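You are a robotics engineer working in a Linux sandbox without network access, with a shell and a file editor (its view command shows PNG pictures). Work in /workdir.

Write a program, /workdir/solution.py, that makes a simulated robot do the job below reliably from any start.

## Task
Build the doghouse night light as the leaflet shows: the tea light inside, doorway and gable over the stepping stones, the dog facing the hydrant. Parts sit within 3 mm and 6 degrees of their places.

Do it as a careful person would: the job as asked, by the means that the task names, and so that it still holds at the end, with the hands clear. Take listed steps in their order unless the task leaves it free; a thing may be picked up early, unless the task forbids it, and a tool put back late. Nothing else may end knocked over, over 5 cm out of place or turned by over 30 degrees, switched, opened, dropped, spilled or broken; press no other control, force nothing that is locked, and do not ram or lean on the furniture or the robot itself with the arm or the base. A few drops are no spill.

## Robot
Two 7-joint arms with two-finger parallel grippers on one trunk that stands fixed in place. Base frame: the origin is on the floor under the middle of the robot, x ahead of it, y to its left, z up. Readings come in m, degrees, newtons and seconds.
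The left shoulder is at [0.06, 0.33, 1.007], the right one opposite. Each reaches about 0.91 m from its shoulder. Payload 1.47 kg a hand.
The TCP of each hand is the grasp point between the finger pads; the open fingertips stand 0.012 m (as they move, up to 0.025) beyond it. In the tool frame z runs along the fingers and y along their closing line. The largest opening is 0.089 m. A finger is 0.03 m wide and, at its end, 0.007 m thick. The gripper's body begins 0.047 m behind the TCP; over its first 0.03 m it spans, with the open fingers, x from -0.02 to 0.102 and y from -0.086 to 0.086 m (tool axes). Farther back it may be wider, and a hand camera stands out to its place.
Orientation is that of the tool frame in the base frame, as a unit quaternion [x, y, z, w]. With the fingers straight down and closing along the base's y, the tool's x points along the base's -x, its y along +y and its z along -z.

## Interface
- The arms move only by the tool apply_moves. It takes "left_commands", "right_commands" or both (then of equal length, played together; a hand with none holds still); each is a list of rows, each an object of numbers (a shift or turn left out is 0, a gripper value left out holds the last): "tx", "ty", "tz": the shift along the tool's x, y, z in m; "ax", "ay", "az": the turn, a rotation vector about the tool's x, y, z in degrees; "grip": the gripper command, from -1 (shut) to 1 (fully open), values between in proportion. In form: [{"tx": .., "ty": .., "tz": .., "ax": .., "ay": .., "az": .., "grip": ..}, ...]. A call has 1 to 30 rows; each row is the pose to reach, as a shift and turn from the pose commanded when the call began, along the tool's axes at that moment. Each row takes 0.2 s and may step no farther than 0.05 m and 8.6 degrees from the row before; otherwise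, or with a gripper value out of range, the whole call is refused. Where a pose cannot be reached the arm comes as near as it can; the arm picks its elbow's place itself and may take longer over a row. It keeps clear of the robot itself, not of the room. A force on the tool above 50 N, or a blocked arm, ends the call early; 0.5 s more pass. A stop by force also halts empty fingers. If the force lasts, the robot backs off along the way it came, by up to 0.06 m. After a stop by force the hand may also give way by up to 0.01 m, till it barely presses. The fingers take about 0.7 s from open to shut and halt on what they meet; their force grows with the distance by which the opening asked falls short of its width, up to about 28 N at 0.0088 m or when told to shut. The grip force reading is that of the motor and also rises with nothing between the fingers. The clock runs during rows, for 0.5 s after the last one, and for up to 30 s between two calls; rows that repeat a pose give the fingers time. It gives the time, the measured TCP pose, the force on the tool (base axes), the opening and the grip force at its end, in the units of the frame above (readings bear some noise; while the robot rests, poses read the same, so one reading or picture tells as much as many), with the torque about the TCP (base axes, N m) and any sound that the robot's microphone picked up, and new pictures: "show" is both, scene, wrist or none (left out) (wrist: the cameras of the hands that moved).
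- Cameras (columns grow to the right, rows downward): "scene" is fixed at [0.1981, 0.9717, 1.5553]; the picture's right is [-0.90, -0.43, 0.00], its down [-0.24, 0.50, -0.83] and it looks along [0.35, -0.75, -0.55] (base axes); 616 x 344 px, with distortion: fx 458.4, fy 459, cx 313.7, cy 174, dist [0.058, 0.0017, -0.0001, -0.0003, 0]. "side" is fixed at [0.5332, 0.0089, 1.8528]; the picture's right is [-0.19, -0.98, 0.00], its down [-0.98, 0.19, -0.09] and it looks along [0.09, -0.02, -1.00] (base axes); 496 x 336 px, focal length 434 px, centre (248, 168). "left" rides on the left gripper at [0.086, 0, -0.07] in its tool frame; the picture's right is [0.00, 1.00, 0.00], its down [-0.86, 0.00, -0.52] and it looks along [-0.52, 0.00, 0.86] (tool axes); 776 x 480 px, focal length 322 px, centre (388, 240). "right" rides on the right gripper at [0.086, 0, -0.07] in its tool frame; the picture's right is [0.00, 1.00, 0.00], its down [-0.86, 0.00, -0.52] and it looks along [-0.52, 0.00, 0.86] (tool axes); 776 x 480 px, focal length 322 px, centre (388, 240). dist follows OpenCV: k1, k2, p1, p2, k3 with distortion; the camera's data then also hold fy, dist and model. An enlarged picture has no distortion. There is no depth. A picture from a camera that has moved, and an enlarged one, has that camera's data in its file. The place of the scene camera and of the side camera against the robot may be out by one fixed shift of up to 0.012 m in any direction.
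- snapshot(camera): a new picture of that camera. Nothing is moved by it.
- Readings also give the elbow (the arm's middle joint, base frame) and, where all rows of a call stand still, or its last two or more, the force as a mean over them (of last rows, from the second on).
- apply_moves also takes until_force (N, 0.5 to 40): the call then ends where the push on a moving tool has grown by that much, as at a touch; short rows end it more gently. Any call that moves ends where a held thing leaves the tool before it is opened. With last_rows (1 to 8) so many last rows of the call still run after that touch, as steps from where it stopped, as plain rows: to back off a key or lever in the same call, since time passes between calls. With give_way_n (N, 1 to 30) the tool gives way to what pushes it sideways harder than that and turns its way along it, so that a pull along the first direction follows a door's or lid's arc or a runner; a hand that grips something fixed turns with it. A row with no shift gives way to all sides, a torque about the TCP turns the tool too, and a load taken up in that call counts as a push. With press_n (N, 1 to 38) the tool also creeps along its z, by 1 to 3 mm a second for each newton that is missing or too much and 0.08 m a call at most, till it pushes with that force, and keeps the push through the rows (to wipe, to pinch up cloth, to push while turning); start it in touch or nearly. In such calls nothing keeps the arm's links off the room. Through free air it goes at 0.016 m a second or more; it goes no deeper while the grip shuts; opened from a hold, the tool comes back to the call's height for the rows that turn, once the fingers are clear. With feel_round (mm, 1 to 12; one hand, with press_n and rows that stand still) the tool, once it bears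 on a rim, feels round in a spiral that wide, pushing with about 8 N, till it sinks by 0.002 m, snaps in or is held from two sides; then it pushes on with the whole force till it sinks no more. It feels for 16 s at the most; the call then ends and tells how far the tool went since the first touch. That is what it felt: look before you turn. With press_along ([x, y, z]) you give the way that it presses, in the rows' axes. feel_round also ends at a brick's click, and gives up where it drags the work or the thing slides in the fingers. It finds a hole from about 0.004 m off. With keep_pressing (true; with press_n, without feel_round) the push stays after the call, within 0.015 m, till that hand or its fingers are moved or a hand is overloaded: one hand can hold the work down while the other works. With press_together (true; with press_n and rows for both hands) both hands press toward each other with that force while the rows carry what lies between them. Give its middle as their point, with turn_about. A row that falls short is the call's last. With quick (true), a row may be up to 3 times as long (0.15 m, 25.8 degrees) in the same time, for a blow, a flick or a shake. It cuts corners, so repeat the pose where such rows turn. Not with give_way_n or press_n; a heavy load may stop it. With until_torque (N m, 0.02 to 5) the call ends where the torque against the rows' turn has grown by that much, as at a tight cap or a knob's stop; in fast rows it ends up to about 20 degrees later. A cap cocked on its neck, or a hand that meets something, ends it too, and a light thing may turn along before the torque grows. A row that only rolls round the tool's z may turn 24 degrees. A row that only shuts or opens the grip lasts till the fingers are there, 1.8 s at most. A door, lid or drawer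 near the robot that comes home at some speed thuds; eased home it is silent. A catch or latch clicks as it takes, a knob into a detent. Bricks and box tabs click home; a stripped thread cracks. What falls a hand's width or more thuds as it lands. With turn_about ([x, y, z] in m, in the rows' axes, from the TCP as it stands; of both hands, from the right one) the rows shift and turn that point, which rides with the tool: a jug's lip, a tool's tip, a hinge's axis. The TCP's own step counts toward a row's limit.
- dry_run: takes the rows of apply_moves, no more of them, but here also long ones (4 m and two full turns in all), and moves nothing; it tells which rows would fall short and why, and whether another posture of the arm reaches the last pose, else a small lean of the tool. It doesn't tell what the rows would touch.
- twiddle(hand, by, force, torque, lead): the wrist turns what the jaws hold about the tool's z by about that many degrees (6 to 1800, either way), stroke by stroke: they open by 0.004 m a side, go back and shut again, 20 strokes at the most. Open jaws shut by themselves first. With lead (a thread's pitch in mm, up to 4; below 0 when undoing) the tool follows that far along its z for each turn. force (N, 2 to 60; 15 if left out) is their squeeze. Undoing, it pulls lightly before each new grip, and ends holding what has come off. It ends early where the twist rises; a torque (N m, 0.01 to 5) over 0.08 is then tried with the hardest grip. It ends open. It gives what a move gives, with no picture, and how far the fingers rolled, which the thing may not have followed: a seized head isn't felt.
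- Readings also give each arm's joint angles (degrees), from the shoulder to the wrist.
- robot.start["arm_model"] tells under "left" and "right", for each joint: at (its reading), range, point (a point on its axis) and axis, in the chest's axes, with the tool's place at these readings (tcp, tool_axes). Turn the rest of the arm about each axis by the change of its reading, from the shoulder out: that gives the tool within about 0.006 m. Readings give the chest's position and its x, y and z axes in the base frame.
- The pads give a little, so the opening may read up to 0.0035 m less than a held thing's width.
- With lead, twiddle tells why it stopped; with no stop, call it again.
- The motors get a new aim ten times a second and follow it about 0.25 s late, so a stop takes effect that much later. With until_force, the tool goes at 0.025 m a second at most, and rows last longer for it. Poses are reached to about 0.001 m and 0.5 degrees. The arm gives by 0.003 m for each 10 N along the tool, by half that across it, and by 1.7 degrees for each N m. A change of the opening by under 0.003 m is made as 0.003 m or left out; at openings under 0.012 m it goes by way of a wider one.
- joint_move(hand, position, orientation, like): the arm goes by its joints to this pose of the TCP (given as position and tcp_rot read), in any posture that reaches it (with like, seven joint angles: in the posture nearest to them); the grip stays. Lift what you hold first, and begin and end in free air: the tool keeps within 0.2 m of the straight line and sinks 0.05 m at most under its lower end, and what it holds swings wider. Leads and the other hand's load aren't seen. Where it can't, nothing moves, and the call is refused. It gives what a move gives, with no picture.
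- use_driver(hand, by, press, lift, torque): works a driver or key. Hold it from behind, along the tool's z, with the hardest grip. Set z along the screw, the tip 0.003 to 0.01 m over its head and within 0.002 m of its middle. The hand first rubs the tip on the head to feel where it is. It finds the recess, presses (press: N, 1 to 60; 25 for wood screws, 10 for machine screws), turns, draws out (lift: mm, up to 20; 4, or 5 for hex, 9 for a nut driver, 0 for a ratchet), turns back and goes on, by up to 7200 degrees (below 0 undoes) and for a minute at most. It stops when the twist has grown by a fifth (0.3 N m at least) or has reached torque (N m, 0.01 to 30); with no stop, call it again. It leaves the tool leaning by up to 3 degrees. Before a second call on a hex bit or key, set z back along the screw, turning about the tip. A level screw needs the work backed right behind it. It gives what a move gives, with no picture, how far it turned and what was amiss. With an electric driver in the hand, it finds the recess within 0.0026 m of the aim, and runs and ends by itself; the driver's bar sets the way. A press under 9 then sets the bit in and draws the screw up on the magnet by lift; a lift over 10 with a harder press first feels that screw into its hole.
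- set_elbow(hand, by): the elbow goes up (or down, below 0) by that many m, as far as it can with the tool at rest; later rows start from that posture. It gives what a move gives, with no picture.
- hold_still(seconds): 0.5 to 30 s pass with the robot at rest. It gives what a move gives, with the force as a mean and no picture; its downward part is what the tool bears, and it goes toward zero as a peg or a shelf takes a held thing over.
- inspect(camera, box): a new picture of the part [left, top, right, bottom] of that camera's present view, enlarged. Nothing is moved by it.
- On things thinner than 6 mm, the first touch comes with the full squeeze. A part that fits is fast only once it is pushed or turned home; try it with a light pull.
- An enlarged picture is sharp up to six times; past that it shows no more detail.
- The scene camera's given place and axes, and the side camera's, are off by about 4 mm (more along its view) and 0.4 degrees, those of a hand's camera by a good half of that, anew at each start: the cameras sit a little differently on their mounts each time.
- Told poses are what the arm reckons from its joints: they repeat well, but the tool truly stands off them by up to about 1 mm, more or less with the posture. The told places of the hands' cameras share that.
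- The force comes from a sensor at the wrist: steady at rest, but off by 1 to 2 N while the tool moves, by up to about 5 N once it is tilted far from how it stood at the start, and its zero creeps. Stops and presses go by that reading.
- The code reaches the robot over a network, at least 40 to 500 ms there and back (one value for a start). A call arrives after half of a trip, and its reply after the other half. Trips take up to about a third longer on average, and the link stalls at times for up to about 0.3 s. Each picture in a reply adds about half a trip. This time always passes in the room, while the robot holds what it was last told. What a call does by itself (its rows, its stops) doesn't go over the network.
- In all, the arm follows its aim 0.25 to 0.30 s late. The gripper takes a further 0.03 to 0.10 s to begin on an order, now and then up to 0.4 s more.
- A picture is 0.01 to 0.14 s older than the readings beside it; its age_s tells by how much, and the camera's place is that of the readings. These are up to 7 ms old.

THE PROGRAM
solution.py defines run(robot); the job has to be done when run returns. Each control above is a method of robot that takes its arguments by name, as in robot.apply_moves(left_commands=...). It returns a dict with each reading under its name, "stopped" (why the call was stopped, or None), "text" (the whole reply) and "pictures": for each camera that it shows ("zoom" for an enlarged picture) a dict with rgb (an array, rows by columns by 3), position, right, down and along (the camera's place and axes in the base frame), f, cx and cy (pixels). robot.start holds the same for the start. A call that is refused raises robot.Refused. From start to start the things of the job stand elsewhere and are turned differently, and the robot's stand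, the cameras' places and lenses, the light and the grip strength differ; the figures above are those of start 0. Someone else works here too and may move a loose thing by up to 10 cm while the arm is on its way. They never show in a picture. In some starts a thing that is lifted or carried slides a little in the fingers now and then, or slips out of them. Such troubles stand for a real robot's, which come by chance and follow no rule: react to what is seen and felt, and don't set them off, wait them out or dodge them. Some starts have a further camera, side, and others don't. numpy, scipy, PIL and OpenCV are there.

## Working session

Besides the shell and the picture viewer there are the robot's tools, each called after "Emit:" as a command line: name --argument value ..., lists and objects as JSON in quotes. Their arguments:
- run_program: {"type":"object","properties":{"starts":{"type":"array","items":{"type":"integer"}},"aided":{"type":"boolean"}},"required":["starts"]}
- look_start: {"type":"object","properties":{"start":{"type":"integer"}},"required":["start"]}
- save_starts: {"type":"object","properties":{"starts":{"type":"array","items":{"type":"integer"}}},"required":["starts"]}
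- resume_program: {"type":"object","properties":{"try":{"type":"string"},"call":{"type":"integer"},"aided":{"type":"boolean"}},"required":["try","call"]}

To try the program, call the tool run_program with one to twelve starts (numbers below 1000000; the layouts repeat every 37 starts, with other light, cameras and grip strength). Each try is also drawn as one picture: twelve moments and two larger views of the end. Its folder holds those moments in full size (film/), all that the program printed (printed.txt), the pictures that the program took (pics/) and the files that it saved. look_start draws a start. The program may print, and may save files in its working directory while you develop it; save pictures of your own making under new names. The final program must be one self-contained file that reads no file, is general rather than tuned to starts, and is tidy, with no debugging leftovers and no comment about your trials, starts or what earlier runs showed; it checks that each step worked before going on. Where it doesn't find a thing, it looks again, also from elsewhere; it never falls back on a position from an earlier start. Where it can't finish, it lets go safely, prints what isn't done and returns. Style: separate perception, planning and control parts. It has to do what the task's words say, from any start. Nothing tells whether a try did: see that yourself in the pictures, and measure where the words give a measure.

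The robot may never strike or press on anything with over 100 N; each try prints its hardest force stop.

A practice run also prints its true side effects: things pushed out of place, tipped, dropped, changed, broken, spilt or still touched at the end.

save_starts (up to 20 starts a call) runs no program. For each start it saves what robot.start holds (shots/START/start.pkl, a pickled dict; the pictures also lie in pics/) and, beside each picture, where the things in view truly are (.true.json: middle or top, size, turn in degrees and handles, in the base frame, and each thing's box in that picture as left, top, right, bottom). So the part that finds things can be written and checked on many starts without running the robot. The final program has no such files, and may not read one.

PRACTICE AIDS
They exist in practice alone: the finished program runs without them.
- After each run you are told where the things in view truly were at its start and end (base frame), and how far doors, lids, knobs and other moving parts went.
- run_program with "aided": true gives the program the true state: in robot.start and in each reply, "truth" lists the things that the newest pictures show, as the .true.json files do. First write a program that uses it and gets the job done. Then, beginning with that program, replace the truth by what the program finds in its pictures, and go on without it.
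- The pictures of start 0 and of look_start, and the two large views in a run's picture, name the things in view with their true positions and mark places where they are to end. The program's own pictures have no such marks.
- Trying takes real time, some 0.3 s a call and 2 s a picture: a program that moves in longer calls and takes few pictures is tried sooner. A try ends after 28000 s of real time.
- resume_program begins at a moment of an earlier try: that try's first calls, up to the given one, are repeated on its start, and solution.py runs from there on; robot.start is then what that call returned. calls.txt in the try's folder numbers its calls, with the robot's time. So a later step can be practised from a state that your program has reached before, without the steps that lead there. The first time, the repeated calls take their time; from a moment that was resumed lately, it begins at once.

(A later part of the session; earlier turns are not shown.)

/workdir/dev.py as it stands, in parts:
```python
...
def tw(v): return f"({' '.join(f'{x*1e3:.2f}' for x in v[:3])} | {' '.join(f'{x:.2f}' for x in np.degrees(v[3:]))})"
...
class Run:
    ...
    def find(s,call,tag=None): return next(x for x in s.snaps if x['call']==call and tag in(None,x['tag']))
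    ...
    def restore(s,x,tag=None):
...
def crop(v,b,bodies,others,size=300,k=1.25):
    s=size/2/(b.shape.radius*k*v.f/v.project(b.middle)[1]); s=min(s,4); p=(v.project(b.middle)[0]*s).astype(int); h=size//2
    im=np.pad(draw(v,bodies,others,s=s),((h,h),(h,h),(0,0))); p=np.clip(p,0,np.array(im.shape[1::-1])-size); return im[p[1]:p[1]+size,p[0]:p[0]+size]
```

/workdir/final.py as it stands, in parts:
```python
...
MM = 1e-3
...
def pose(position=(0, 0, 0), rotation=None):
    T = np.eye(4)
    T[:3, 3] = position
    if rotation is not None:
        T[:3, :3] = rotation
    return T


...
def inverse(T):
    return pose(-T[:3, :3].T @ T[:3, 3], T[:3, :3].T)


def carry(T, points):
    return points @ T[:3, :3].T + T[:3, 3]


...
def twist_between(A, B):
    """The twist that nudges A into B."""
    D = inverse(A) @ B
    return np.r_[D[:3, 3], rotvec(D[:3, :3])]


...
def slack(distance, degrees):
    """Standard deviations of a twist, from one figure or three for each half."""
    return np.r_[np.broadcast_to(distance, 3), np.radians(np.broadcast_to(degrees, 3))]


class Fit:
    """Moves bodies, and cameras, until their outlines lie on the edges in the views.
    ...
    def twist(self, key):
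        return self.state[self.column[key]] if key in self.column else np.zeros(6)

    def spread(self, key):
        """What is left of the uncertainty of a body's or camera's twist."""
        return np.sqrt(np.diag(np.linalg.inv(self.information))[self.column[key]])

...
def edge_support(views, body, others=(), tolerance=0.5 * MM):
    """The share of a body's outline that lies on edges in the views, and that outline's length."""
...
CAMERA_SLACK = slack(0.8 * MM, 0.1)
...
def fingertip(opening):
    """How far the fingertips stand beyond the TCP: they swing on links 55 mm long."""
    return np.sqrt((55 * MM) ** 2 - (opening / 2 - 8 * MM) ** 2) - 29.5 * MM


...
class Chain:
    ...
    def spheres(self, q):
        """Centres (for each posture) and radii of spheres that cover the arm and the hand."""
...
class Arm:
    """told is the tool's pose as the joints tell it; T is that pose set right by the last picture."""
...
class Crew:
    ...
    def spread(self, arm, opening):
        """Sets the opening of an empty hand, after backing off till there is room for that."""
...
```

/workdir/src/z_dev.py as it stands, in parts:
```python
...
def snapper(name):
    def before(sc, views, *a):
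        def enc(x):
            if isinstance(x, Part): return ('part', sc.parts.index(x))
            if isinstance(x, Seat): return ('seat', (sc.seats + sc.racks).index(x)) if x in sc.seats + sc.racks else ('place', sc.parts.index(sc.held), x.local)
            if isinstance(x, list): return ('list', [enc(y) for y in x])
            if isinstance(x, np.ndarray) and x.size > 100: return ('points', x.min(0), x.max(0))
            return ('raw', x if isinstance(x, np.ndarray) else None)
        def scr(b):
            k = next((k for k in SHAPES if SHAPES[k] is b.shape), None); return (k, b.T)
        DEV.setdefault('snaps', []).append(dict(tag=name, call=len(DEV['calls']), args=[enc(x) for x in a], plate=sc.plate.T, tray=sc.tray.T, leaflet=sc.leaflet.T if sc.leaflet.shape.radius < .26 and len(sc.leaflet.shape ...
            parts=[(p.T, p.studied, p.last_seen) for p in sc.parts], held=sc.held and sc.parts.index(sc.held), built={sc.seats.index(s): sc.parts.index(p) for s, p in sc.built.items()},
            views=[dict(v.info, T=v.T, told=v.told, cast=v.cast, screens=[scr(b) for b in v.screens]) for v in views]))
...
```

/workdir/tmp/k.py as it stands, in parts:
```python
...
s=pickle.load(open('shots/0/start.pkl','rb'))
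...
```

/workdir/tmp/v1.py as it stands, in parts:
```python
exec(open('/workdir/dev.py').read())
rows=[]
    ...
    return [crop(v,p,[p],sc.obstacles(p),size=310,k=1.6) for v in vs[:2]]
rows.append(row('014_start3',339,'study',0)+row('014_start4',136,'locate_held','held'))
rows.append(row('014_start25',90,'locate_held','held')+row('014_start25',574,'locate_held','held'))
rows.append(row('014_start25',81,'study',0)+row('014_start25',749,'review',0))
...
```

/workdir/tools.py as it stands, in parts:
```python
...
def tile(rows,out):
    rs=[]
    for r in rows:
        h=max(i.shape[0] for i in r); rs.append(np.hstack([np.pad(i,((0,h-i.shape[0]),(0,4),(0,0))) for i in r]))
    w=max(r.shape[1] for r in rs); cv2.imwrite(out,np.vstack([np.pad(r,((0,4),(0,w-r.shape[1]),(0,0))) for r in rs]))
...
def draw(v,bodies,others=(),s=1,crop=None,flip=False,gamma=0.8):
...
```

View /workdir/tmp/a.png

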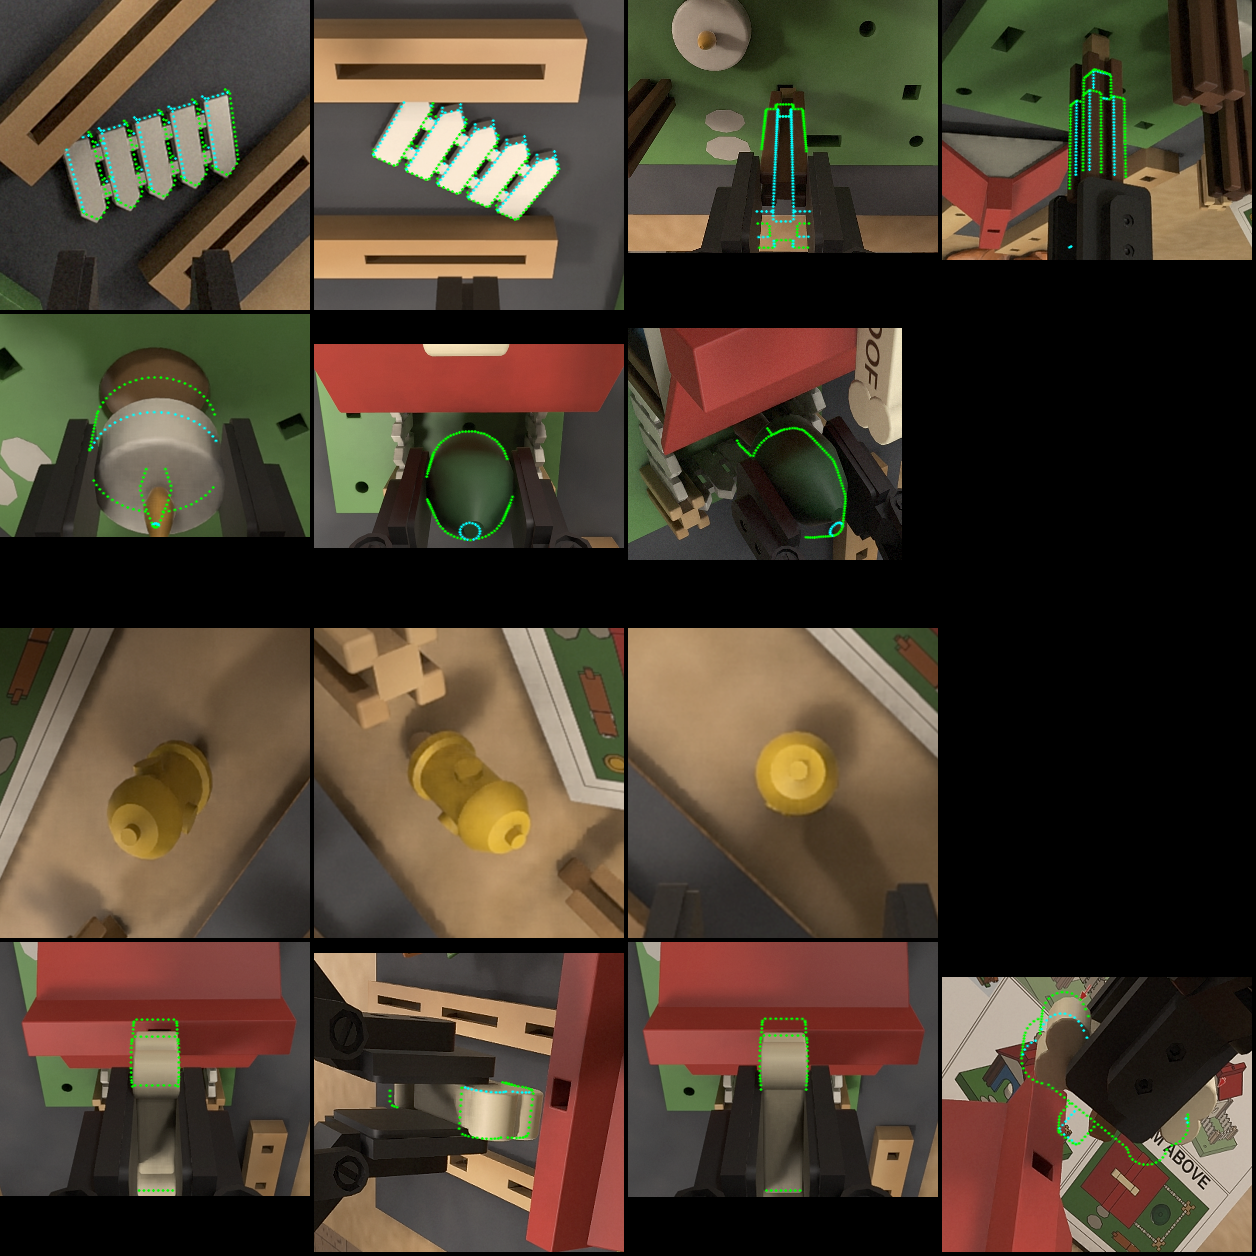

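```bash
cd /workdir && cat > tmp/v2.py <<'EOF'
exec(open('/workdir/dev.py').read())
rows=[]
R=Run('014_start4'); sc,vs,a=R.restore(212,'study'); p=a[0]
rows.append([crop(v,p,[],[],size=420,k=1.2) for v in vs[:2]])
R=Run('014_start2'); sc,vs,a=R.restore(156,'locate_held'); p=sc.held
rows[0].append(crop(vs[1],p,[],[],size=420,k=1.2))
sc,vs,a=R.restore(207,'locate_held'); p=sc.held
rows.append([crop(vs[1],p,[],[],size=420,k=1.2)])
R=Run('014_start25'); sc,vs,a=R.restore(759,'study'); p=a[0]
rows[1].append(crop(vs[0],p,[],[],size=420,k=3))
sc,vs,a=R.restore(770,'study'); p=a[0]
rows[1].append(crop(vs[0],p,[p],[],size=420,k=2))
tile(rows,'/workdir/tmp/a.png')
sc,vs,a=R.restore(749,'review'); p=a[0][0]
c=R.rec['calls']
print([k for k in c[751][2]])
r=c[751][2]; T=pose(r['right_position'],Rotation.from_quat(r['right_tcp_rot']).as_matrix())
print(np.round(inverse(p.T)@T,4)); print('part in tool',carry(inverse(T)@p.T,np.array([(0,0,13.),(0,0,27),(0,0,36)])*MM)/MM, fingertip(.02))
print(R.find(749,'review')['leaflet'])
EOF
python3 tmp/v2.py; grep calibrate runs/014_start*/log.txt | sed 's/calibrate.*plate/plate/' | cut -c1-200; grep -h "sweep" runs/014_start25/log.txt | cut -c1-150| tail -12
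```

```text
['stopped', 'time_s', 'left_position', 'left_tcp_rot', 'left_ft_force', 'left_mean force', 'left_moment', 'left_grip_width', 'left_grip_force', 'left_joint angles', 'left_elbow', 'right_position', 'right_tcp_rot', 'right_ft_force', 'right_mean force', 'right_moment', 'right_grip_width', 'right_grip_force', 'right_joint angles', 'right_elbow', "right joints allow a turn about the tool's z of", 'chest position', 'chest axes', 'pictures']
[[ 0.8819 -0.0005  0.4714 -0.0218]
 [ 0.0012 -1.     -0.0033  0.0004]
 [ 0.4714  0.0035 -0.8819  0.0325]
 [ 0.      0.      0.      1.    ]]
part in tool [[10.0062  0.289  27.4537]
 [16.6061  0.3376 15.1072]
 [20.849   0.3688  7.1701]] 0.02546362433464518
None
runs/014_start0/log.txt:[29 81s] plate [647.87   8.22 770.56] tray (2.48 -2.55 0.34 | -0.00 -0.02 0.01) leaflet 0.265 missing []
runs/014_start1/log.txt:[28 71s] plate [647.29 107.42 771.81] tray (2.50 -2.46 0.33 | -0.02 -0.00 0.00) leaflet 0.265 missing []
runs/014_start15/log.txt:[29 74s] plate [647.42 -41.15 770.95] tray (2.50 -2.62 0.16 | 0.01 -0.00 0.01) leaflet 0.265 missing []
runs/014_start2/log.txt:[28 70s] plate [598.37  58.1  771.33] tray (2.45 -2.50 0.27 | -0.03 -0.03 0.00) leaflet 0.265 missing []
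runs/014_start25/log.txt:[28 69s] plate [597.79 105.11 773.08] tray (2.58 -2.51 0.20 | -0.03 0.05 0.02) leaflet 0.265 missing []
runs/014_start3/log.txt:[28 76s] plate [596.83   7.57 771.97] tray (2.47 -2.50 0.16 | 0.00 -0.00 0.01) leaflet 0.265 missing []
runs/014_start4/log.txt:[28 80s] plate [597.85   8.01 770.66] tray (2.50 -2.50 0.46 | 0.01 -0.01 0.00) leaflet 0.265 missing []
runs/014_start6/log.txt:[29 77s] plate [598.    58.84 772.1 ] tray (2.57 -2.68 0.01 | -0.00 0.00 0.01) leaflet 0.265 missing []
[697 1635s]    sweep left off 0.9mm 0.2deg dq 28 [  7.  27.  28. 107. -17.  50. -46.]
[698 1643s]    sweep right off 2.6mm 0.5deg dq 50 [ 17. -24.  47. 153. -76.  37.  -8.]
[708 1660s]    sweep right off 0.5mm 0.3deg dq 50 [ 38.  36.  48. 115. -92.  93.  62.]
[712 1671s]    sweep left off 1.7mm 0.2deg dq 2 [ -5.   8.   2. 131.  -1.  41.  88.]
[713 1673s]    sweep right off 160.8mm 168.3deg dq 128 [ 34.  28.  53. 114. -88.  93.  56.]
[717 1685s]    sweep right off 0.9mm 0.2deg dq 46 [  28.   36.   45.  115. -122.   59.   42.]
[743 1744s]    sweep left off 0.5mm 0.2deg dq 30 [  34.   29.   29.  103.  -55.   80. -108.]
[763 1797s]    sweep left off 1.8mm 0.6deg dq 7 [  4.  33.   8.  80.  42.  56. -15.]
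[772 1827s]    sweep left off 2.5mm 0.3deg dq 30 [ 10. -32. -25. 136. -17.  59.  14.]
[783 1865s]    sweep right off 2.0mm 0.3deg dq 30 [ 10. -32. -25. 136. -17.  59.  14.]
[784 1871s]    sweep left off 2.4mm 0.3deg dq 1 [ 37.  39.  -3.  82. -35.  42. -58.]
[797 1922s]    sweep right off 1.7mm 0.5deg dq 23 [  3. -30. -19. 136. -13.  59.  10.]
```

View /workdir/tmp/a.png

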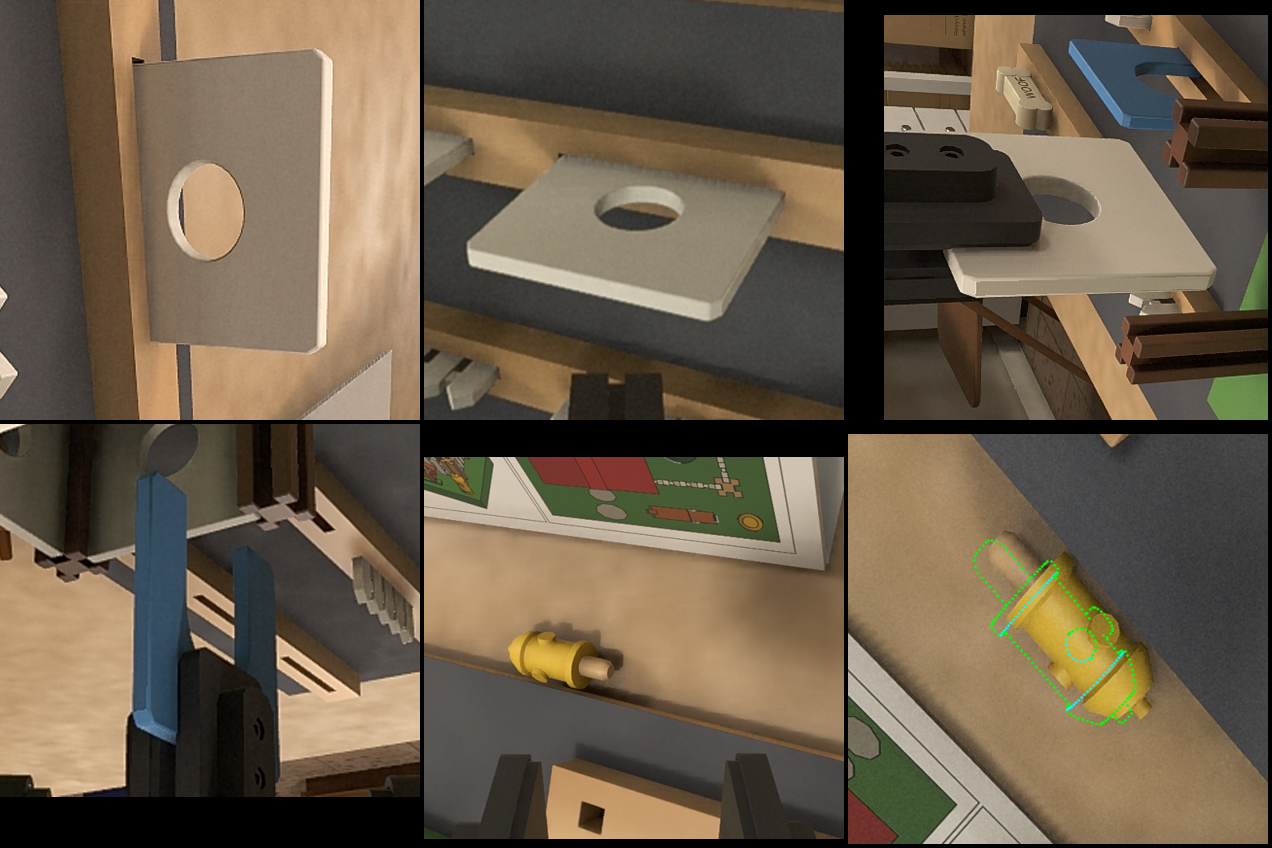

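```bash
cd /workdir && cat > tmp/v3.py <<'EOF'
exec(open('/workdir/dev.py').read())
R=Run('014_start25'); c=R.rec['calls']
np.set_printoptions(precision=3,suppress=True,linewidth=200)
for i in (685,686,687,711,712,713):
    n,kw,r=c[i]; s=[k for k in kw if 'commands' in k]
    if not s: continue
    side=s[0].split('_')[0]
    print(i,n,side,len(kw[s[0]]),r['stopped'],r[side+'_position'],r[side+'_joint angles'],{k:v for k,v in r.items() if not k.startswith(('left_','right_','chest','pic','stopped'))}, {k:round(v,3) for k,v in kw[s[0]][-1].items()})
print(np.array(R.rec['start']['arm_model']['left']['range']))
EOF
python3 tmp/v3.py; grep -E "^\[68[5-9] " runs/014_start25/log.txt | cut -c1-200; sed -n '686,690p;712,715p' runs/014_start25/calls.txt | cut -c1-400; cat runs/014_start*/log.txt | grep sweep | awk '{print $6,$7,$9}' | sort -rn | head -12;  cat runs/014_start*/log.txt | grep sweep | awk '{print $9}' | sort -rn | awk '{printf $1" "}'
```

```text
685 apply_moves left 1 None [0.4766, 0.3524, 0.8511] [89.8, 4.0, -109.8, 148.2, -99.9, -14.2, 85.1] {'time_s': 1597.5, "left joints allow a turn about the tool's z of": [290.0, -100.0]} {'grip': -0.369}
686 apply_moves left 23 None [0.5381, 0.4697, 0.8611] [40.4, 88.9, -105.2, 108.2, -90.5, -82.0, 175.6] {'time_s': 1600.8, 'left hand out of reach, approached as far as the arm can': 'row 13 (row 13: joint 7 at its end (1 is at the shoulder); short by 0.012 m and 8.0 degrees)', "left joints allow a turn about the tool's z of": [350.0, 0.0]} {'tx': 0.029, 'ty': -0.011, 'tz': 0.027, 'ax': 13.658, 'ay': -36.13, 'az': -91.38}
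687 apply_moves left 9 None [0.5378, 0.4705, 0.8924] [39.0, 87.4, -108.7, 106.3, -92.2, -85.2, 175.0] {'time_s': 1604.1, "left joints allow a turn about the tool's z of": [360.0, 0.0]} {'tx': 0.011, 'ty': 0.002, 'tz': -0.028, 'ax': 0.0, 'ay': 0.0, 'az': 0.0}
711 apply_moves left 8 None [0.513, 0.3539, 0.8391] [-4.6, 7.6, 1.8, 131.0, -1.1, 40.9, 87.9] {'time_s': 1670.9, "left joints allow a turn about the tool's z of": [270.0, -90.0]} {'tx': 0.019, 'ty': -0.016, 'tz': 0.068, 'ax': -0.349, 'ay': -0.443, 'az': -14.446}
712 apply_moves right 29 None [0.361, 0.1248, 0.9506] [33.7, 28.1, 53.2, 114.1, -87.5, 92.8, 55.6] {'time_s': 1672.7, 'right hand out of reach, approached as far as the arm can': 'row 4 (row 4: the arm would meet the other arm; short by 0.006 m and 0.0 degrees)', "right joints allow a turn about the tool's z of": [0.0, -230.0]} {'tx': 0.124, 'ty': 0.059, 'tz': 0.036, 'ax': 45.235, 'ay': -97.51, 'az': 136.586}
713 apply_moves right 9 None [0.3608, 0.125, 0.9501] [33.9, 28.3, 53.1, 114.1, -87.6, 92.9, 55.7] {'time_s': 1673.5, 'right hand out of reach, approached as far as the arm can': 'row 1 (row 1: the arm would meet the other arm; short by 0.004 m and 0.0 degrees)', "right joints allow a turn about the tool's z of": [0.0, -230.0]} {'tx': 0.006, 'ty': 0.027, 'tz': -0.011, 'ax': 0.0, 'ay': 0.0, 'az': 0.0}
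[[-175.  175.]
 [-116.  118.]
 [-175.  175.]
 [  -3.  181.]
 [-175.  175.]
 [ -95.  178.]
 [-175.  175.]]
[685 1595s]   seated True arm said (0.64 -0.52 0.56 | -0.28 -0.08 -0.18) seen (0.74 -0.28 -0.53 | -0.24 -0.07 0.27) credit 0.79
[685 1595s] TAKE dog left at [-85, 249, 7] w14 lean 15/15 cost 4.3 -> seat [-75, -60, 0]
[686 1598s]    cmd left 1 {} open 28.0 gf 0.1 F [-0.8 -0.6  0. ] None
[687 1601s]    sweep left off 110.5mm 45.2deg dq 129 [  40.   89. -105.  108.  -90.  -82.  176.]
[688 1604s] TROUBLE the left arm was stopped on its way: the arm fell short
[688 1604s] RECOVER
[688 1604s] TAKE dog left at [-85, 249, 7] w14 lean 0/0 cost 5.1 -> seat [-75, -60, 0]
686 1597.5 s apply_moves
687 1600.8 s apply_moves
688 1604.1 s apply_moves
689 1611.4 s apply_moves
690 1611.5 s inspect
712 1670.9 s apply_moves
713 1672.7 s apply_moves
714 1673.5 s apply_moves
715 1680.3 s apply_moves
534.4mm 126.8deg 63
273.5mm 41.2deg 56
241.2mm 107.8deg 134
226.5mm 36.2deg 17
193.6mm 33.8deg 22
160.8mm 168.3deg 128
110.5mm 45.2deg 129
64.5mm 14.0deg 23
3.5mm 0.4deg 40
3.4mm 0.6deg 23
3.4mm 0.5deg 5
3.4mm 0.4deg 33
152 137 134 131 129 128 121 114 109 104 102 89 74 69 63 63 61 61 61 57 57 57 56 56 56 55 55 55 55 54 54 54 54 54 54 54 53 53 53 53 53 53 52 52 51 51 50 50 50 50 50 50 49 49 48 48 48 48 48 48 47 47 47 47 46 46 46 46 45 45 45 44 44 44 44 44 44 43 43 43 43 43 43 42 42 42 42 42 42 42 42 41 41 41 41 41 41 41 40 40 40 40 40 40 40 40 40 40 40 39 39 39 39 39 39 39 38 38 38 38 38 38 38 37 37 37 37 37 37 37 37 36 36 36 36 36 36 36 36 35 35 35 35 35 35 35 34 34 34 34 34 34 34 34 34 34 34 33 33 33 33 33 33 33 33 33 33 33 33 33 33 33 33 33 32 32 32 32 32 32 31 31 31 31 31 31 31 31 31 31 30 30 30 30 30 30 30 30 30 30 30 30 30 30 29 29 29 29 29 29 29 29 29 29 29 29 28 28 28 28 28 28 28 28 28 28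 28 28 28 28 28 28 28 28 27 27 27 27 27 27 27 27 27 27 27 27 27 27 27 27 27 27 27 27 27 26 26 26 26 26 26 26 26 26 26 26 26 26 26 26 26 26 26 25 25 25 25 25 25 25 25 25 25 25 25 24 24 24 24 24 24 23 23 23 23 23 23 23 23 22 22 22 22 22 22 22 21 21 21 21 21 21 20 20 20 20 20 20 19 19 19 18 18 18 18 18 17 17 17 17 17 16 16 16 16 15 15 15 15 15 14 14 14 13 13 13 13 13 13 13 13 13 13 13 13 13 12 12 12 12 12 11 11 11 11 11 10 10 10 10 10 10 10 10 10 10 9 9 9 9 9 8 8 8 8 8 8 8 8 8 7 7 7 7 7 6 6 6 6 6 5 5 5 5 5 5 5 4 4 4 4 4 4 3 3 3 3 3 2 2 2 2 2 2 2 2 2 2 1 1 1 1 1 1 0 
```

```bash
cd /workdir && cat src/d_fit.py | sed -n 60,204p
```

```text
def outline(view, body, others=(), most=400):
    s = body.shape
    ray = unit(carry(inverse(body.T), view.eye) - s.edge_point)
    front1, front2 = np.sum(ray * s.edge_n1, 1) > 0, np.sum(ray * s.edge_n2, 1) > 0
    is_rim = front1 != front2
    across = np.cross(ray, s.edge_along)
    shown = np.linalg.norm(across, axis=1)
    index = np.flatnonzero((is_rim | (front1 & s.edge_is_sharp)) & (shown > 0.25))
    index = index[view.frames(view.project(carry(body.T, s.edge_point[index]))[0])]
    if len(index) > 1.5 * most:
        index = index[np.linspace(0, len(index) - 1, int(1.5 * most)).astype(int)]
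    both = s.edge_n1[index] + s.edge_n2[index]
    seen = view.sees(carry(body.T, s.edge_point[index] + 0.2 * MM * unit(both)), [body, *others])
    index, both = index[seen], both[seen]
    side = unit(across[index]) * np.sign(np.sum(across[index] * both, 1))[:, None]
    outward = np.where(is_rim[index, None], side, unit(both))
    inset = both / (1 + np.sum(s.edge_n1[index] * s.edge_n2[index], 1))[:, None]
    point = s.edge_point[index] + s.edge_rounding[index, None] * (outward - inset)
    trusted = is_rim[index] | s.edge_is_mark[index]
    weight = s.edge_length[index] * shown[index] * np.where(trusted, 1.0, 0.35)
    return Outline(point, s.edge_along[index], weight, outward, is_rim[index])


def edge_pixels(view, T, edges):
    """Pixels, depths and picture normals of an outline whose body is at T."""
    pixels, depth = view.project(carry(T, edges.point))
    tangent = unit(view.project(carry(T, edges.point + 0.1 * MM * edges.along))[0] - pixels)
    return pixels, depth, tangent[:, ::-1] * (1, -1)


def nearest_edges(view, pixels, normals, reach):
    """Looks along each normal for an edge; gives its offset (pixels) and how clear it is (0..1)."""
    span = int(np.ceil(2 * reach)) + 2
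    steps = np.arange(-span, span + 1)
    line = pixels[:, None] + steps[:, None] * normals[:, None]
    beside = 1.5 * normals[:, None, ::-1] * (1, -1)
    tones = [sample(view.tones, line + k * beside) for k in (-1, 0, 1)]
    profile = sum(tones) / 3
    slope = np.linalg.norm(profile[:, 2:] - profile[:, :-2], axis=2) / 2
    sideways = np.linalg.norm(tones[2] - tones[0], axis=2)[:, 2:-2] / 3
    before, here, after = slope[:, :-2], slope[:, 1:-1], slope[:, 2:]
    clear = np.maximum(here - sideways - 0.04, 0) * ((here >= before) & (here > after))
    merit = clear ** 0.7 * np.exp(-0.5 * (steps[2:-2] / reach) ** 2)
    best = np.arange(len(pixels)), merit.argmax(1)
    bend = np.maximum(2 * here[best] - before[best] - after[best], 1e-6)
    offset = steps[2:-2][best[1]] + np.clip(0.5 * (after[best] - before[best]) / bend, -0.5, 0.5)
    return offset, clear[best] / (clear[best] + 0.12)


def slack(distance, degrees):
    """Standard deviations of a twist, from one figure or three for each half."""
    return np.r_[np.broadcast_to(distance, 3), np.radians(np.broadcast_to(degrees, 3))]


class Fit:
    """Moves bodies, and cameras, until their outlines lie on the edges in the views.

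    free: {body: slack of its present pose}. anchors: bodies of known pose, which hold the
    cameras. others: bodies that only hide things. view_slack: how far each camera may be from
    its told pose. mount_slack: the same for an error that all views of one hand share.
    """

    def __init__(self, views, free, anchors=(), others=(), view_slack=None, mount_slack=None):
        self.views, self.free = list(views), dict(free)
        self.shown = [*free, *anchors]
        self.bodies = self.shown + [b for b in others if b not in self.shown]
        self.start = {body: body.T for body in free}
        self.slack = dict(free)
        if view_slack is not None:
            self.slack.update({view: view_slack for view in views})
        if mount_slack is not None:
            self.slack.update({view.hand: mount_slack for view in views})
        self.column = {key: slice(6 * i, 6 * i + 6) for i, key in enumerate(self.slack)}
        self.state = np.zeros(6 * len(self.slack))
        self.prior = 1 / np.concatenate(list(self.slack.values())) ** 2
        self.information = np.diag(self.prior)

    def go_on_from(self, earlier):
        """Takes over the camera errors that an earlier fit has found."""
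        for key in self.column.keys() - self.free.keys():
            self.state[self.column[key]] = earlier.twist(key)
        return self

    def run(self, reaches=(3, 2, 1.2, 0.7, 0.5)):
        """One round for each reach: how far (mm) an edge may be from where it is expected."""
        for reach in reaches:
            pairs = [(view, body, outline(view, body, [b for b in self.bodies if b is not body]))
                     for view in self.views for body in self.shown]
            pairs = [pair for pair in pairs if len(pair[2].point) > 5]
            for _ in range(2 if pairs else 0):
                self._step(*map(np.concatenate, zip(*[self._equations(*p, reach * MM) for p in pairs])))
        return self

    def twist(self, key):
        return self.state[self.column[key]] if key in self.column else np.zeros(6)

    def spread(self, key):
        """What is left of the uncertainty of a body's or camera's twist."""
        return np.sqrt(np.diag(np.linalg.inv(self.information))[self.column[key]])

    def _equations(self, view, body, edges, reach):
        pixels, depth, normals = edge_pixels(view, body.T, edges)
        per_metre = view.f / np.median(depth)
        reach = max(reach * per_metre, 1.3)
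        offset, clear = nearest_edges(view, pixels, normals, reach)
        local = carry(inverse(view.T) @ body.T, edges.point)
        slope = np.column_stack([normals, -np.sum(normals * local[:, :2], 1) / depth]) * (view.f / depth)[:, None]
        J = np.zeros((len(offset), len(self.state)))
        for key in (view, view.hand):
            if key in self.column:
                J[:, self.column[key]] = -np.hstack([slope, np.cross(local, slope)])
        if body in self.column:
            slope = slope @ view.T[:3, :3].T @ body.T[:3, :3]
            J[:, self.column[body]] = np.hstack([slope, np.cross(edges.point, slope)])
        noise = np.hypot(0.4, 0.15 * MM * per_metre)
        weight = clear * edges.weight / (8 * MM) / noise ** 2
        return J, offset, weight, np.full(len(offset), max(0.6 * reach, 1.2 * noise))

    def _step(self, J, offset, weight, scale):
        step = np.zeros(len(self.state))
        for widening in (2.0, 1.3, 1.0, 1.0):
            robust = weight / (1 + ((offset - J @ step) / (widening * scale)) ** 2) ** 2
            self.information = (J.T * robust) @ J + np.diag(self.prior)
            step = np.linalg.solve(self.information, (J.T * robust) @ offset - self.prior * self.state)
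        self.state += step
        for body in self.free:
            body.T = nudge(body.T, step[self.column[body]])
            self.state[self.column[body]] = twist_between(self.start[body], body.T)
        for view in self.views:
            if view in self.column or view.hand in self.column:
                view.T = nudge(view.told, self.twist(view) + self.twist(view.hand))


def edge_support(views, body, others=(), tolerance=0.5 * MM):
    """The share of a body's outline that lies on edges in the views, and that outline's length."""
    found = total = 0.0
    for view in views:
        edges = outline(view, body, others)
        if len(edges.point) > 5:
            pixels, depth, normals = edge_pixels(view, body.T, edges)
            reach = max(tolerance * view.f / np.median(depth), 1.0)
            offset, clear = nearest_edges(view, pixels, normals, reach)
            found += edges.weight @ (np.minimum(1, 1.5 * clear) * np.exp(-0.5 * (offset / reach) ** 2))
            total += edges.weight.sum()
    return found / max(total, 1e-9), total
```

```bash
cd /workdir && sed -i "s/leaflet=sc.leaflet.T if sc.leaflet.shape.radius < .26 and len(sc.leaflet.shape.colours) == 2 else None/leaflet=sc.leaflet.T if len(sc.leaflet.shape.colours) == 2 else None/" src/z_dev.py && cat > tmp/v4.py <<'EOF'
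exec(open('/workdir/dev.py').read())
np.set_printoptions(precision=0,suppress=True,linewidth=200)
for d in sorted(glob.glob('/workdir/runs/014*')):
    R=Run(os.path.basename(d)); r=NS(start=R.rec['start']); arms=[Arm(r,'left'),Arm(r,'right')]
    out=[]
    for a in arms:
        q=np.radians([c[2][a.side+'_joint angles'] for c in R.rec['calls'] if a.side+'_joint angles' in c[2]])
        C,rad=a.chain.spheres(q); low=(C[:,3:9,2]-rad[3:9]); i=low.min(1).argmin()
        out.append(f"{a.side} elbow min {C[:,3,2].min():.3f} link low {low.min():.3f} q {np.degrees(q[i])} |q3|>60: {(np.abs(q[:,2])>1.05).mean():.2f}")
    print(d[-8:],*out,sep=' | ')
    print('     ',collections.Counter(v[v.find('(')+1:].split(':')[1].split(';')[0] for c in R.rec['calls'] for k,v in c[2].items() if 'out of reach' in k))
EOF
python3 tmp/v4.py; sed -n 1,93p src/a_geom.py | grep -E "^def|^import|^from|\"\"\""
```

```text
4_start0 | left elbow min 1.108 link low 0.896 q [ 22.  54.  26.  84.  52.  18. -95.] |q3|>60: 0.09 | right elbow min 1.070 link low 0.943 q [10. 60. -4. 57. -6. 50. 37.] |q3|>60: 0.00
      Counter()
4_start1 | left elbow min 1.097 link low 0.951 q [ 60.  62.   1.  52. -57.  42. -44.] |q3|>60: 0.00 | right elbow min 1.070 link low 0.900 q [ 38.  59. -22.  71.  53.  31. -55.] |q3|>60: 0.00
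      Counter()
_start15 | left elbow min 1.077 link low 0.903 q [ 74.  52. -34.  91. -33.  19.  86.] |q3|>60: 0.00 | right elbow min 1.048 link low 0.876 q [ 34.  73. -32.  52.  23.  34.  20.] |q3|>60: 0.00
      Counter()
4_start2 | left elbow min 1.126 link low 0.949 q [ 20.  56.  12.  64. -16.  46.  16.] |q3|>60: 0.00 | right elbow min 1.087 link low 0.887 q [  20.   43.  -36.  112.   69.   94. -160.] |q3|>60: 0.04
      Counter()
_start25 | left elbow min 1.026 link low 0.899 q [ 49.  53.  -7.  78. 115.  27.  55.] |q3|>60: 0.03 | right elbow min 1.080 link low 0.902 q [  7.  48.  11.  88.  16.  21. -44.] |q3|>60: 0.00
      Counter({' the arm would meet the other arm': 2, ' joint 7 at its end (1 is at the shoulder)': 1})
4_start3 | left elbow min 1.108 link low 0.950 q [ 34.  34.  38. 114. -93.  85.  95.] |q3|>60: 0.00 | right elbow min 1.122 link low 0.938 q [ 61.  38. -29. 104.  13.  27.  29.] |q3|>60: 0.00
      Counter()
4_start4 | left elbow min 1.123 link low 0.949 q [ 43.  30.  27. 114. -89.  80.  96.] |q3|>60: 0.03 | right elbow min 1.096 link low 0.919 q [   6.   56.   -2.   70.   53.   92. -132.] |q3|>60: 0.00
      Counter()
4_start6 | left elbow min 1.138 link low 0.932 q [  6.  54. -21.  73.  21.  42.  -0.] |q3|>60: 0.00 | right elbow min 1.062 link low 0.960 q [ 18.  20. -17. 125.   8.  37. -39.] |q3|>60: 0.08
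      Counter()
import collections
import functools
import itertools
from dataclasses import dataclass, field
import cv2
import numpy as np
from scipy.spatial import ConvexHull
from scipy.spatial.transform import Rotation
def unit(v):
def pose(position=(0, 0, 0), rotation=None):
def turn(axis, degrees):
def shift(x=0.0, y=0.0, z=0.0):
def moved(T, offset):
    """T, displaced by an offset given in the outer frame."""
def inverse(T):
def carry(T, points):
def rotvec(R):
def nudge(T, twist):
    """T, shifted by twist[:3] and turned by twist[3:], both in its own axes."""
def twist_between(A, B):
    """The twist that nudges A into B."""
def gap(A, B):
    """Distance (m) and angle (degrees) between two poses."""
def angle_between(a, b):
def align(a, b):
    """The smallest rotation that takes direction a to direction b."""
def heading(v):
def direction(azimuth, elevation):
    """The direction of a look toward an azimuth, so many degrees below the horizon."""
```

```bash
cd /workdir && cat > tmp/v5.py <<'EOF'
exec(open('/workdir/dev.py').read())
for run in ('014_start4','014_start6'):
  R=Run(run)
  for x in [x for x in R.snaps if x['tag']=='locate_held'][::2]:
    x['leaflet']=None
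    sc,vs,a=R.restore(x)
    for v in vs: v.T=v.told
    P0,T0=sc.plate.T,sc.tray.T
    others=[p for p in sc.parts if p.T is not None]
    f=Fit(vs,{sc.plate:slack((3*MM,3*MM,.1*MM),(.02,.02,1))},[sc.tray],others,view_slack=CAMERA_SLACK).run((4,3,2,1.3,.8,.6))
    print(run,x['call'],sc.held.kind.name,'plate',tw(twist_between(P0,sc.plate.T)),'sd',tw(f.spread(sc.plate)),[f'{edge_support([v],sc.tray,others+[sc.plate])[1]:.2f}' for v in vs],[tw(f.twist(v))[:18] for v in vs])
EOF
python3 tmp/v5.py
```

```text
014_start4 66 tea light plate (0.10 -0.45 -0.01 | 0.00 0.00 0.03) sd (0.10 0.17 0.09 | 0.02 0.02 0.06) ['0.01', '0.10'] ['(-0.11 -0.47 0.07 ', '(0.09 -0.26 -1.46 ']
014_start4 86 house post plate (-0.17 -0.10 0.07 | -0.01 -0.00 -0.03) sd (0.07 0.13 0.07 | 0.02 0.02 0.04) ['0.44', '0.32'] ['(-0.07 0.24 0.04 |', '(-0.15 -0.20 -0.98']
014_start4 119 house post plate (0.04 -0.20 0.05 | 0.00 0.00 0.03) sd (0.15 0.24 0.09 | 0.02 0.02 0.06) ['0.05', '0.18'] ['(0.16 -0.42 -0.50 ', '(0.53 -0.26 -0.19 ']
014_start4 141 house post plate (-0.25 -1.21 -0.08 | 0.00 -0.00 0.19) sd (0.29 0.19 0.09 | 0.02 0.02 0.14) ['0.83', '0.78'] ['(1.10 -1.16 2.11 |', '(0.58 -0.73 -0.32 ']
014_start4 148 house post plate (0.43 -2.56 0.00 | -0.00 0.00 0.09) sd (0.40 0.20 0.10 | 0.02 0.02 0.16) ['0.94', '0.74'] ['(0.26 -0.68 2.81 |', '(0.73 -0.75 -0.68 ']
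014_start4 168 house post plate (-0.05 -0.05 -0.01 | 0.00 -0.00 -0.06) sd (0.13 0.34 0.09 | 0.02 0.02 0.06) ['0.36', '0.17'] ['(-0.26 -0.08 -0.01', '(-0.69 0.57 -0.62 ']
014_start4 224 window wall plate (-0.04 0.10 0.00 | 0.00 0.00 -0.03) sd (0.10 0.15 0.09 | 0.02 0.02 0.06) ['0.96', '0.44'] ['(-0.35 -0.86 -0.67', '(-0.26 -0.25 -0.11']
014_start4 245 window wall plate (-0.09 0.01 0.02 | 0.00 0.00 -0.02) sd (0.11 0.20 0.09 | 0.02 0.02 0.05) ['0.81', '0.32'] ['(-0.52 -0.99 -0.78', '(0.18 -0.09 -0.03 ']
014_start4 280 fence post plate (0.22 0.15 0.04 | -0.00 -0.00 0.03) sd (0.22 0.28 0.09 | 0.02 0.02 0.08) ['0.03', '0.17'] ['(-0.28 -0.38 -0.42', '(0.31 -0.22 0.50 |']
014_start4 315 picket fence plate (0.14 0.37 0.01 | 0.00 -0.00 -0.05) sd (0.15 0.16 0.08 | 0.02 0.02 0.06) ['0.71', '0.70'] ['(0.16 -0.77 -0.14 ', '(0.22 -0.19 -0.86 ']
014_start4 337 picket fence plate (0.16 -0.67 0.04 | -0.00 0.00 -0.04) sd (0.14 0.35 0.08 | 0.02 0.02 0.06) ['0.71', '0.41'] ['(0.52 -1.12 -0.63 ', '(0.66 -0.31 0.77 |']
014_start4 362 picket fence plate (-0.12 -0.83 -0.01 | 0.00 0.00 0.03) sd (0.20 0.54 0.10 | 0.02 0.02 0.08) ['0.29', '0.36'] ['(0.53 -0.76 -0.52 ', '(-0.23 -0.38 0.68 ']
014_start4 405 roof plate (0.04 -0.48 0.06 | -0.01 0.00 0.15) sd (0.24 0.24 0.09 | 0.02 0.02 0.12) ['0.80', '0.44'] ['(-0.06 -0.11 -0.44', '(0.55 -1.00 -0.58 ']
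014_start4 426 bone sign plate (0.18 -0.43 0.02 | -0.00 0.00 0.01) sd (0.10 0.39 0.09 | 0.02 0.02 0.05) ['0.91', '0.55'] ['(0.71 -1.42 -1.11 ', '(0.03 -0.05 -0.34 ']
014_start4 459 dog plate (0.31 0.24 0.00 | -0.00 0.00 -0.02) sd (0.33 0.73 0.10 | 0.02 0.02 0.16) ['0.31'] ['(0.18 0.07 -0.02 |']
014_start4 467 dog plate (0.39 0.07 0.01 | -0.00 0.00 -0.03) sd (0.36 0.74 0.10 | 0.02 0.02 0.17) ['0.28'] ['(0.32 0.04 0.03 | ']
014_start4 492 hydrant plate (2.24 2.77 0.13 | -0.01 0.01 -0.71) sd (0.25 0.55 0.09 | 0.02 0.02 0.09) ['0.46', '0.18'] ['(0.33 -0.82 -0.66 ', '(-0.43 -0.71 0.28 ']
014_start4 501 hydrant plate (1.67 2.81 0.02 | -0.00 -0.00 -0.67) sd (0.31 0.64 0.09 | 0.02 0.02 0.10) ['0.38', '0.05'] ['(0.26 -0.56 -0.22 ', '(-0.27 -0.91 -0.31']
014_start6 67 tea light plate (0.26 -1.14 -0.00 | 0.00 0.00 0.01) sd (0.27 0.79 0.10 | 0.02 0.02 0.10) ['0.08'] ['(0.21 -0.35 0.17 |']
014_start6 91 house post plate (-0.04 -0.31 -0.03 | -0.01 0.00 -0.01) sd (0.10 0.18 0.08 | 0.02 0.02 0.05) ['0.27', '0.25'] ['(-0.16 -1.30 -0.05', '(0.73 0.06 -0.57 |']
014_start6 124 house post plate (-0.08 -0.99 0.04 | 0.00 -0.01 0.03) sd (0.16 0.60 0.09 | 0.02 0.02 0.06) ['0.34', '0.24'] ['(0.07 -0.65 -0.08 ', '(-0.45 -0.93 0.08 ']
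014_start6 144 house post plate (0.21 -0.46 -0.04 | 0.01 0.00 -0.02) sd (0.13 0.21 0.07 | 0.02 0.02 0.05) ['0.36', '0.23'] ['(0.32 -1.09 -0.31 ', '(-0.03 0.36 0.06 |']
014_start6 166 window wall plate (-0.06 -0.15 -0.01 | 0.00 0.00 0.03) sd (0.09 0.12 0.07 | 0.02 0.02 0.04) ['1.01', '1.07'] ['(1.27 -0.01 0.05 |', '(-0.28 -0.79 -0.37']
014_start6 202 window wall plate (-0.11 -0.36 -0.01 | 0.01 0.00 0.01) sd (0.09 0.21 0.07 | 0.02 0.02 0.04) ['0.80', '0.74'] ['(-0.52 -0.46 -0.38', '(0.39 -0.15 0.05 |']
014_start6 221 doorway wall plate (0.05 -0.45 -0.01 | -0.00 0.00 -0.02) sd (0.08 0.29 0.08 | 0.02 0.02 0.04) ['1.09', '0.85'] ['(0.30 -1.35 -0.89 ', '(0.20 -0.30 0.36 |']
014_start6 256 fence post plate (0.19 -0.84 0.01 | -0.00 -0.00 -0.11) sd (0.20 0.22 0.08 | 0.02 0.02 0.07) ['0.27', '0.13'] ['(0.40 -0.56 0.06 |', '(-0.17 -1.12 1.20 ']
014_start6 293 picket fence plate (0.09 -0.97 -0.01 | 0.00 -0.00 -0.05) sd (0.14 0.38 0.08 | 0.02 0.02 0.06) ['0.82', '0.42'] ['(0.20 -0.99 -0.57 ', '(-0.14 -0.46 0.10 ']
014_start6 314 picket fence plate (-0.11 -1.94 -0.02 | 0.00 -0.00 0.06) sd (0.19 0.53 0.10 | 0.02 0.02 0.08) ['0.34', '0.42'] ['(1.05 -0.45 -0.33 ', '(-0.26 -0.73 0.75 ']
014_start6 350 bone sign plate (-0.03 -0.59 0.01 | -0.00 0.00 -0.04) sd (0.10 0.27 0.09 | 0.02 0.02 0.06) ['0.91', '0.75'] ['(0.13 -1.13 -0.94 ', '(0.04 -1.18 0.35 |']
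014_start6 356 bone sign plate (-0.01 -0.54 0.01 | -0.00 0.00 -0.04) sd (0.11 0.27 0.09 | 0.02 0.02 0.06) ['0.93', '0.75'] ['(0.03 -1.13 -0.62 ', '(0.01 -1.25 0.40 |']
014_start6 391 dog plate (-0.18 -2.83 0.02 | -0.00 0.00 0.02) sd (0.19 0.69 0.10 | 0.02 0.02 0.11) ['0.27', '0.14'] ['(-0.10 -0.21 0.34 ', '(0.53 -0.37 0.31 |']
```

```bash
cd /workdir && cat > tmp/v6.py <<'EOF'
exec(open('/workdir/dev.py').read())
R=Run('014_start6'); rows=[]
for call in (314,391):
    x=R.find(call,'locate_held'); sc,vs,a=R.restore(x)
    for v in vs: v.T=v.told
    others=[p for p in sc.parts if p.T is not None]
    Fit(vs,{},[sc.plate,*sc.built.values()],others+[sc.tray],view_slack=CAMERA_SLACK).run((3,2,1.3,.8,.6))
    print([tw(twist_between(v.told,v.T)) for v in vs])
    rows.append([draw(v,[sc.plate,sc.tray],others,s=0.82) for v in vs])
tile(rows,'/workdir/tmp/a.png')
EOF
python3 tmp/v6.py
```

```text
['(-1.18 -0.52 -0.25 | 0.01 0.07 0.16)', '(-0.39 -0.90 0.45 | -0.03 0.01 0.05)']
['(0.27 -2.18 -0.23 | 0.08 -0.04 -0.02)', '(-0.46 -0.55 0.87 | 0.16 -0.09 0.14)']
```

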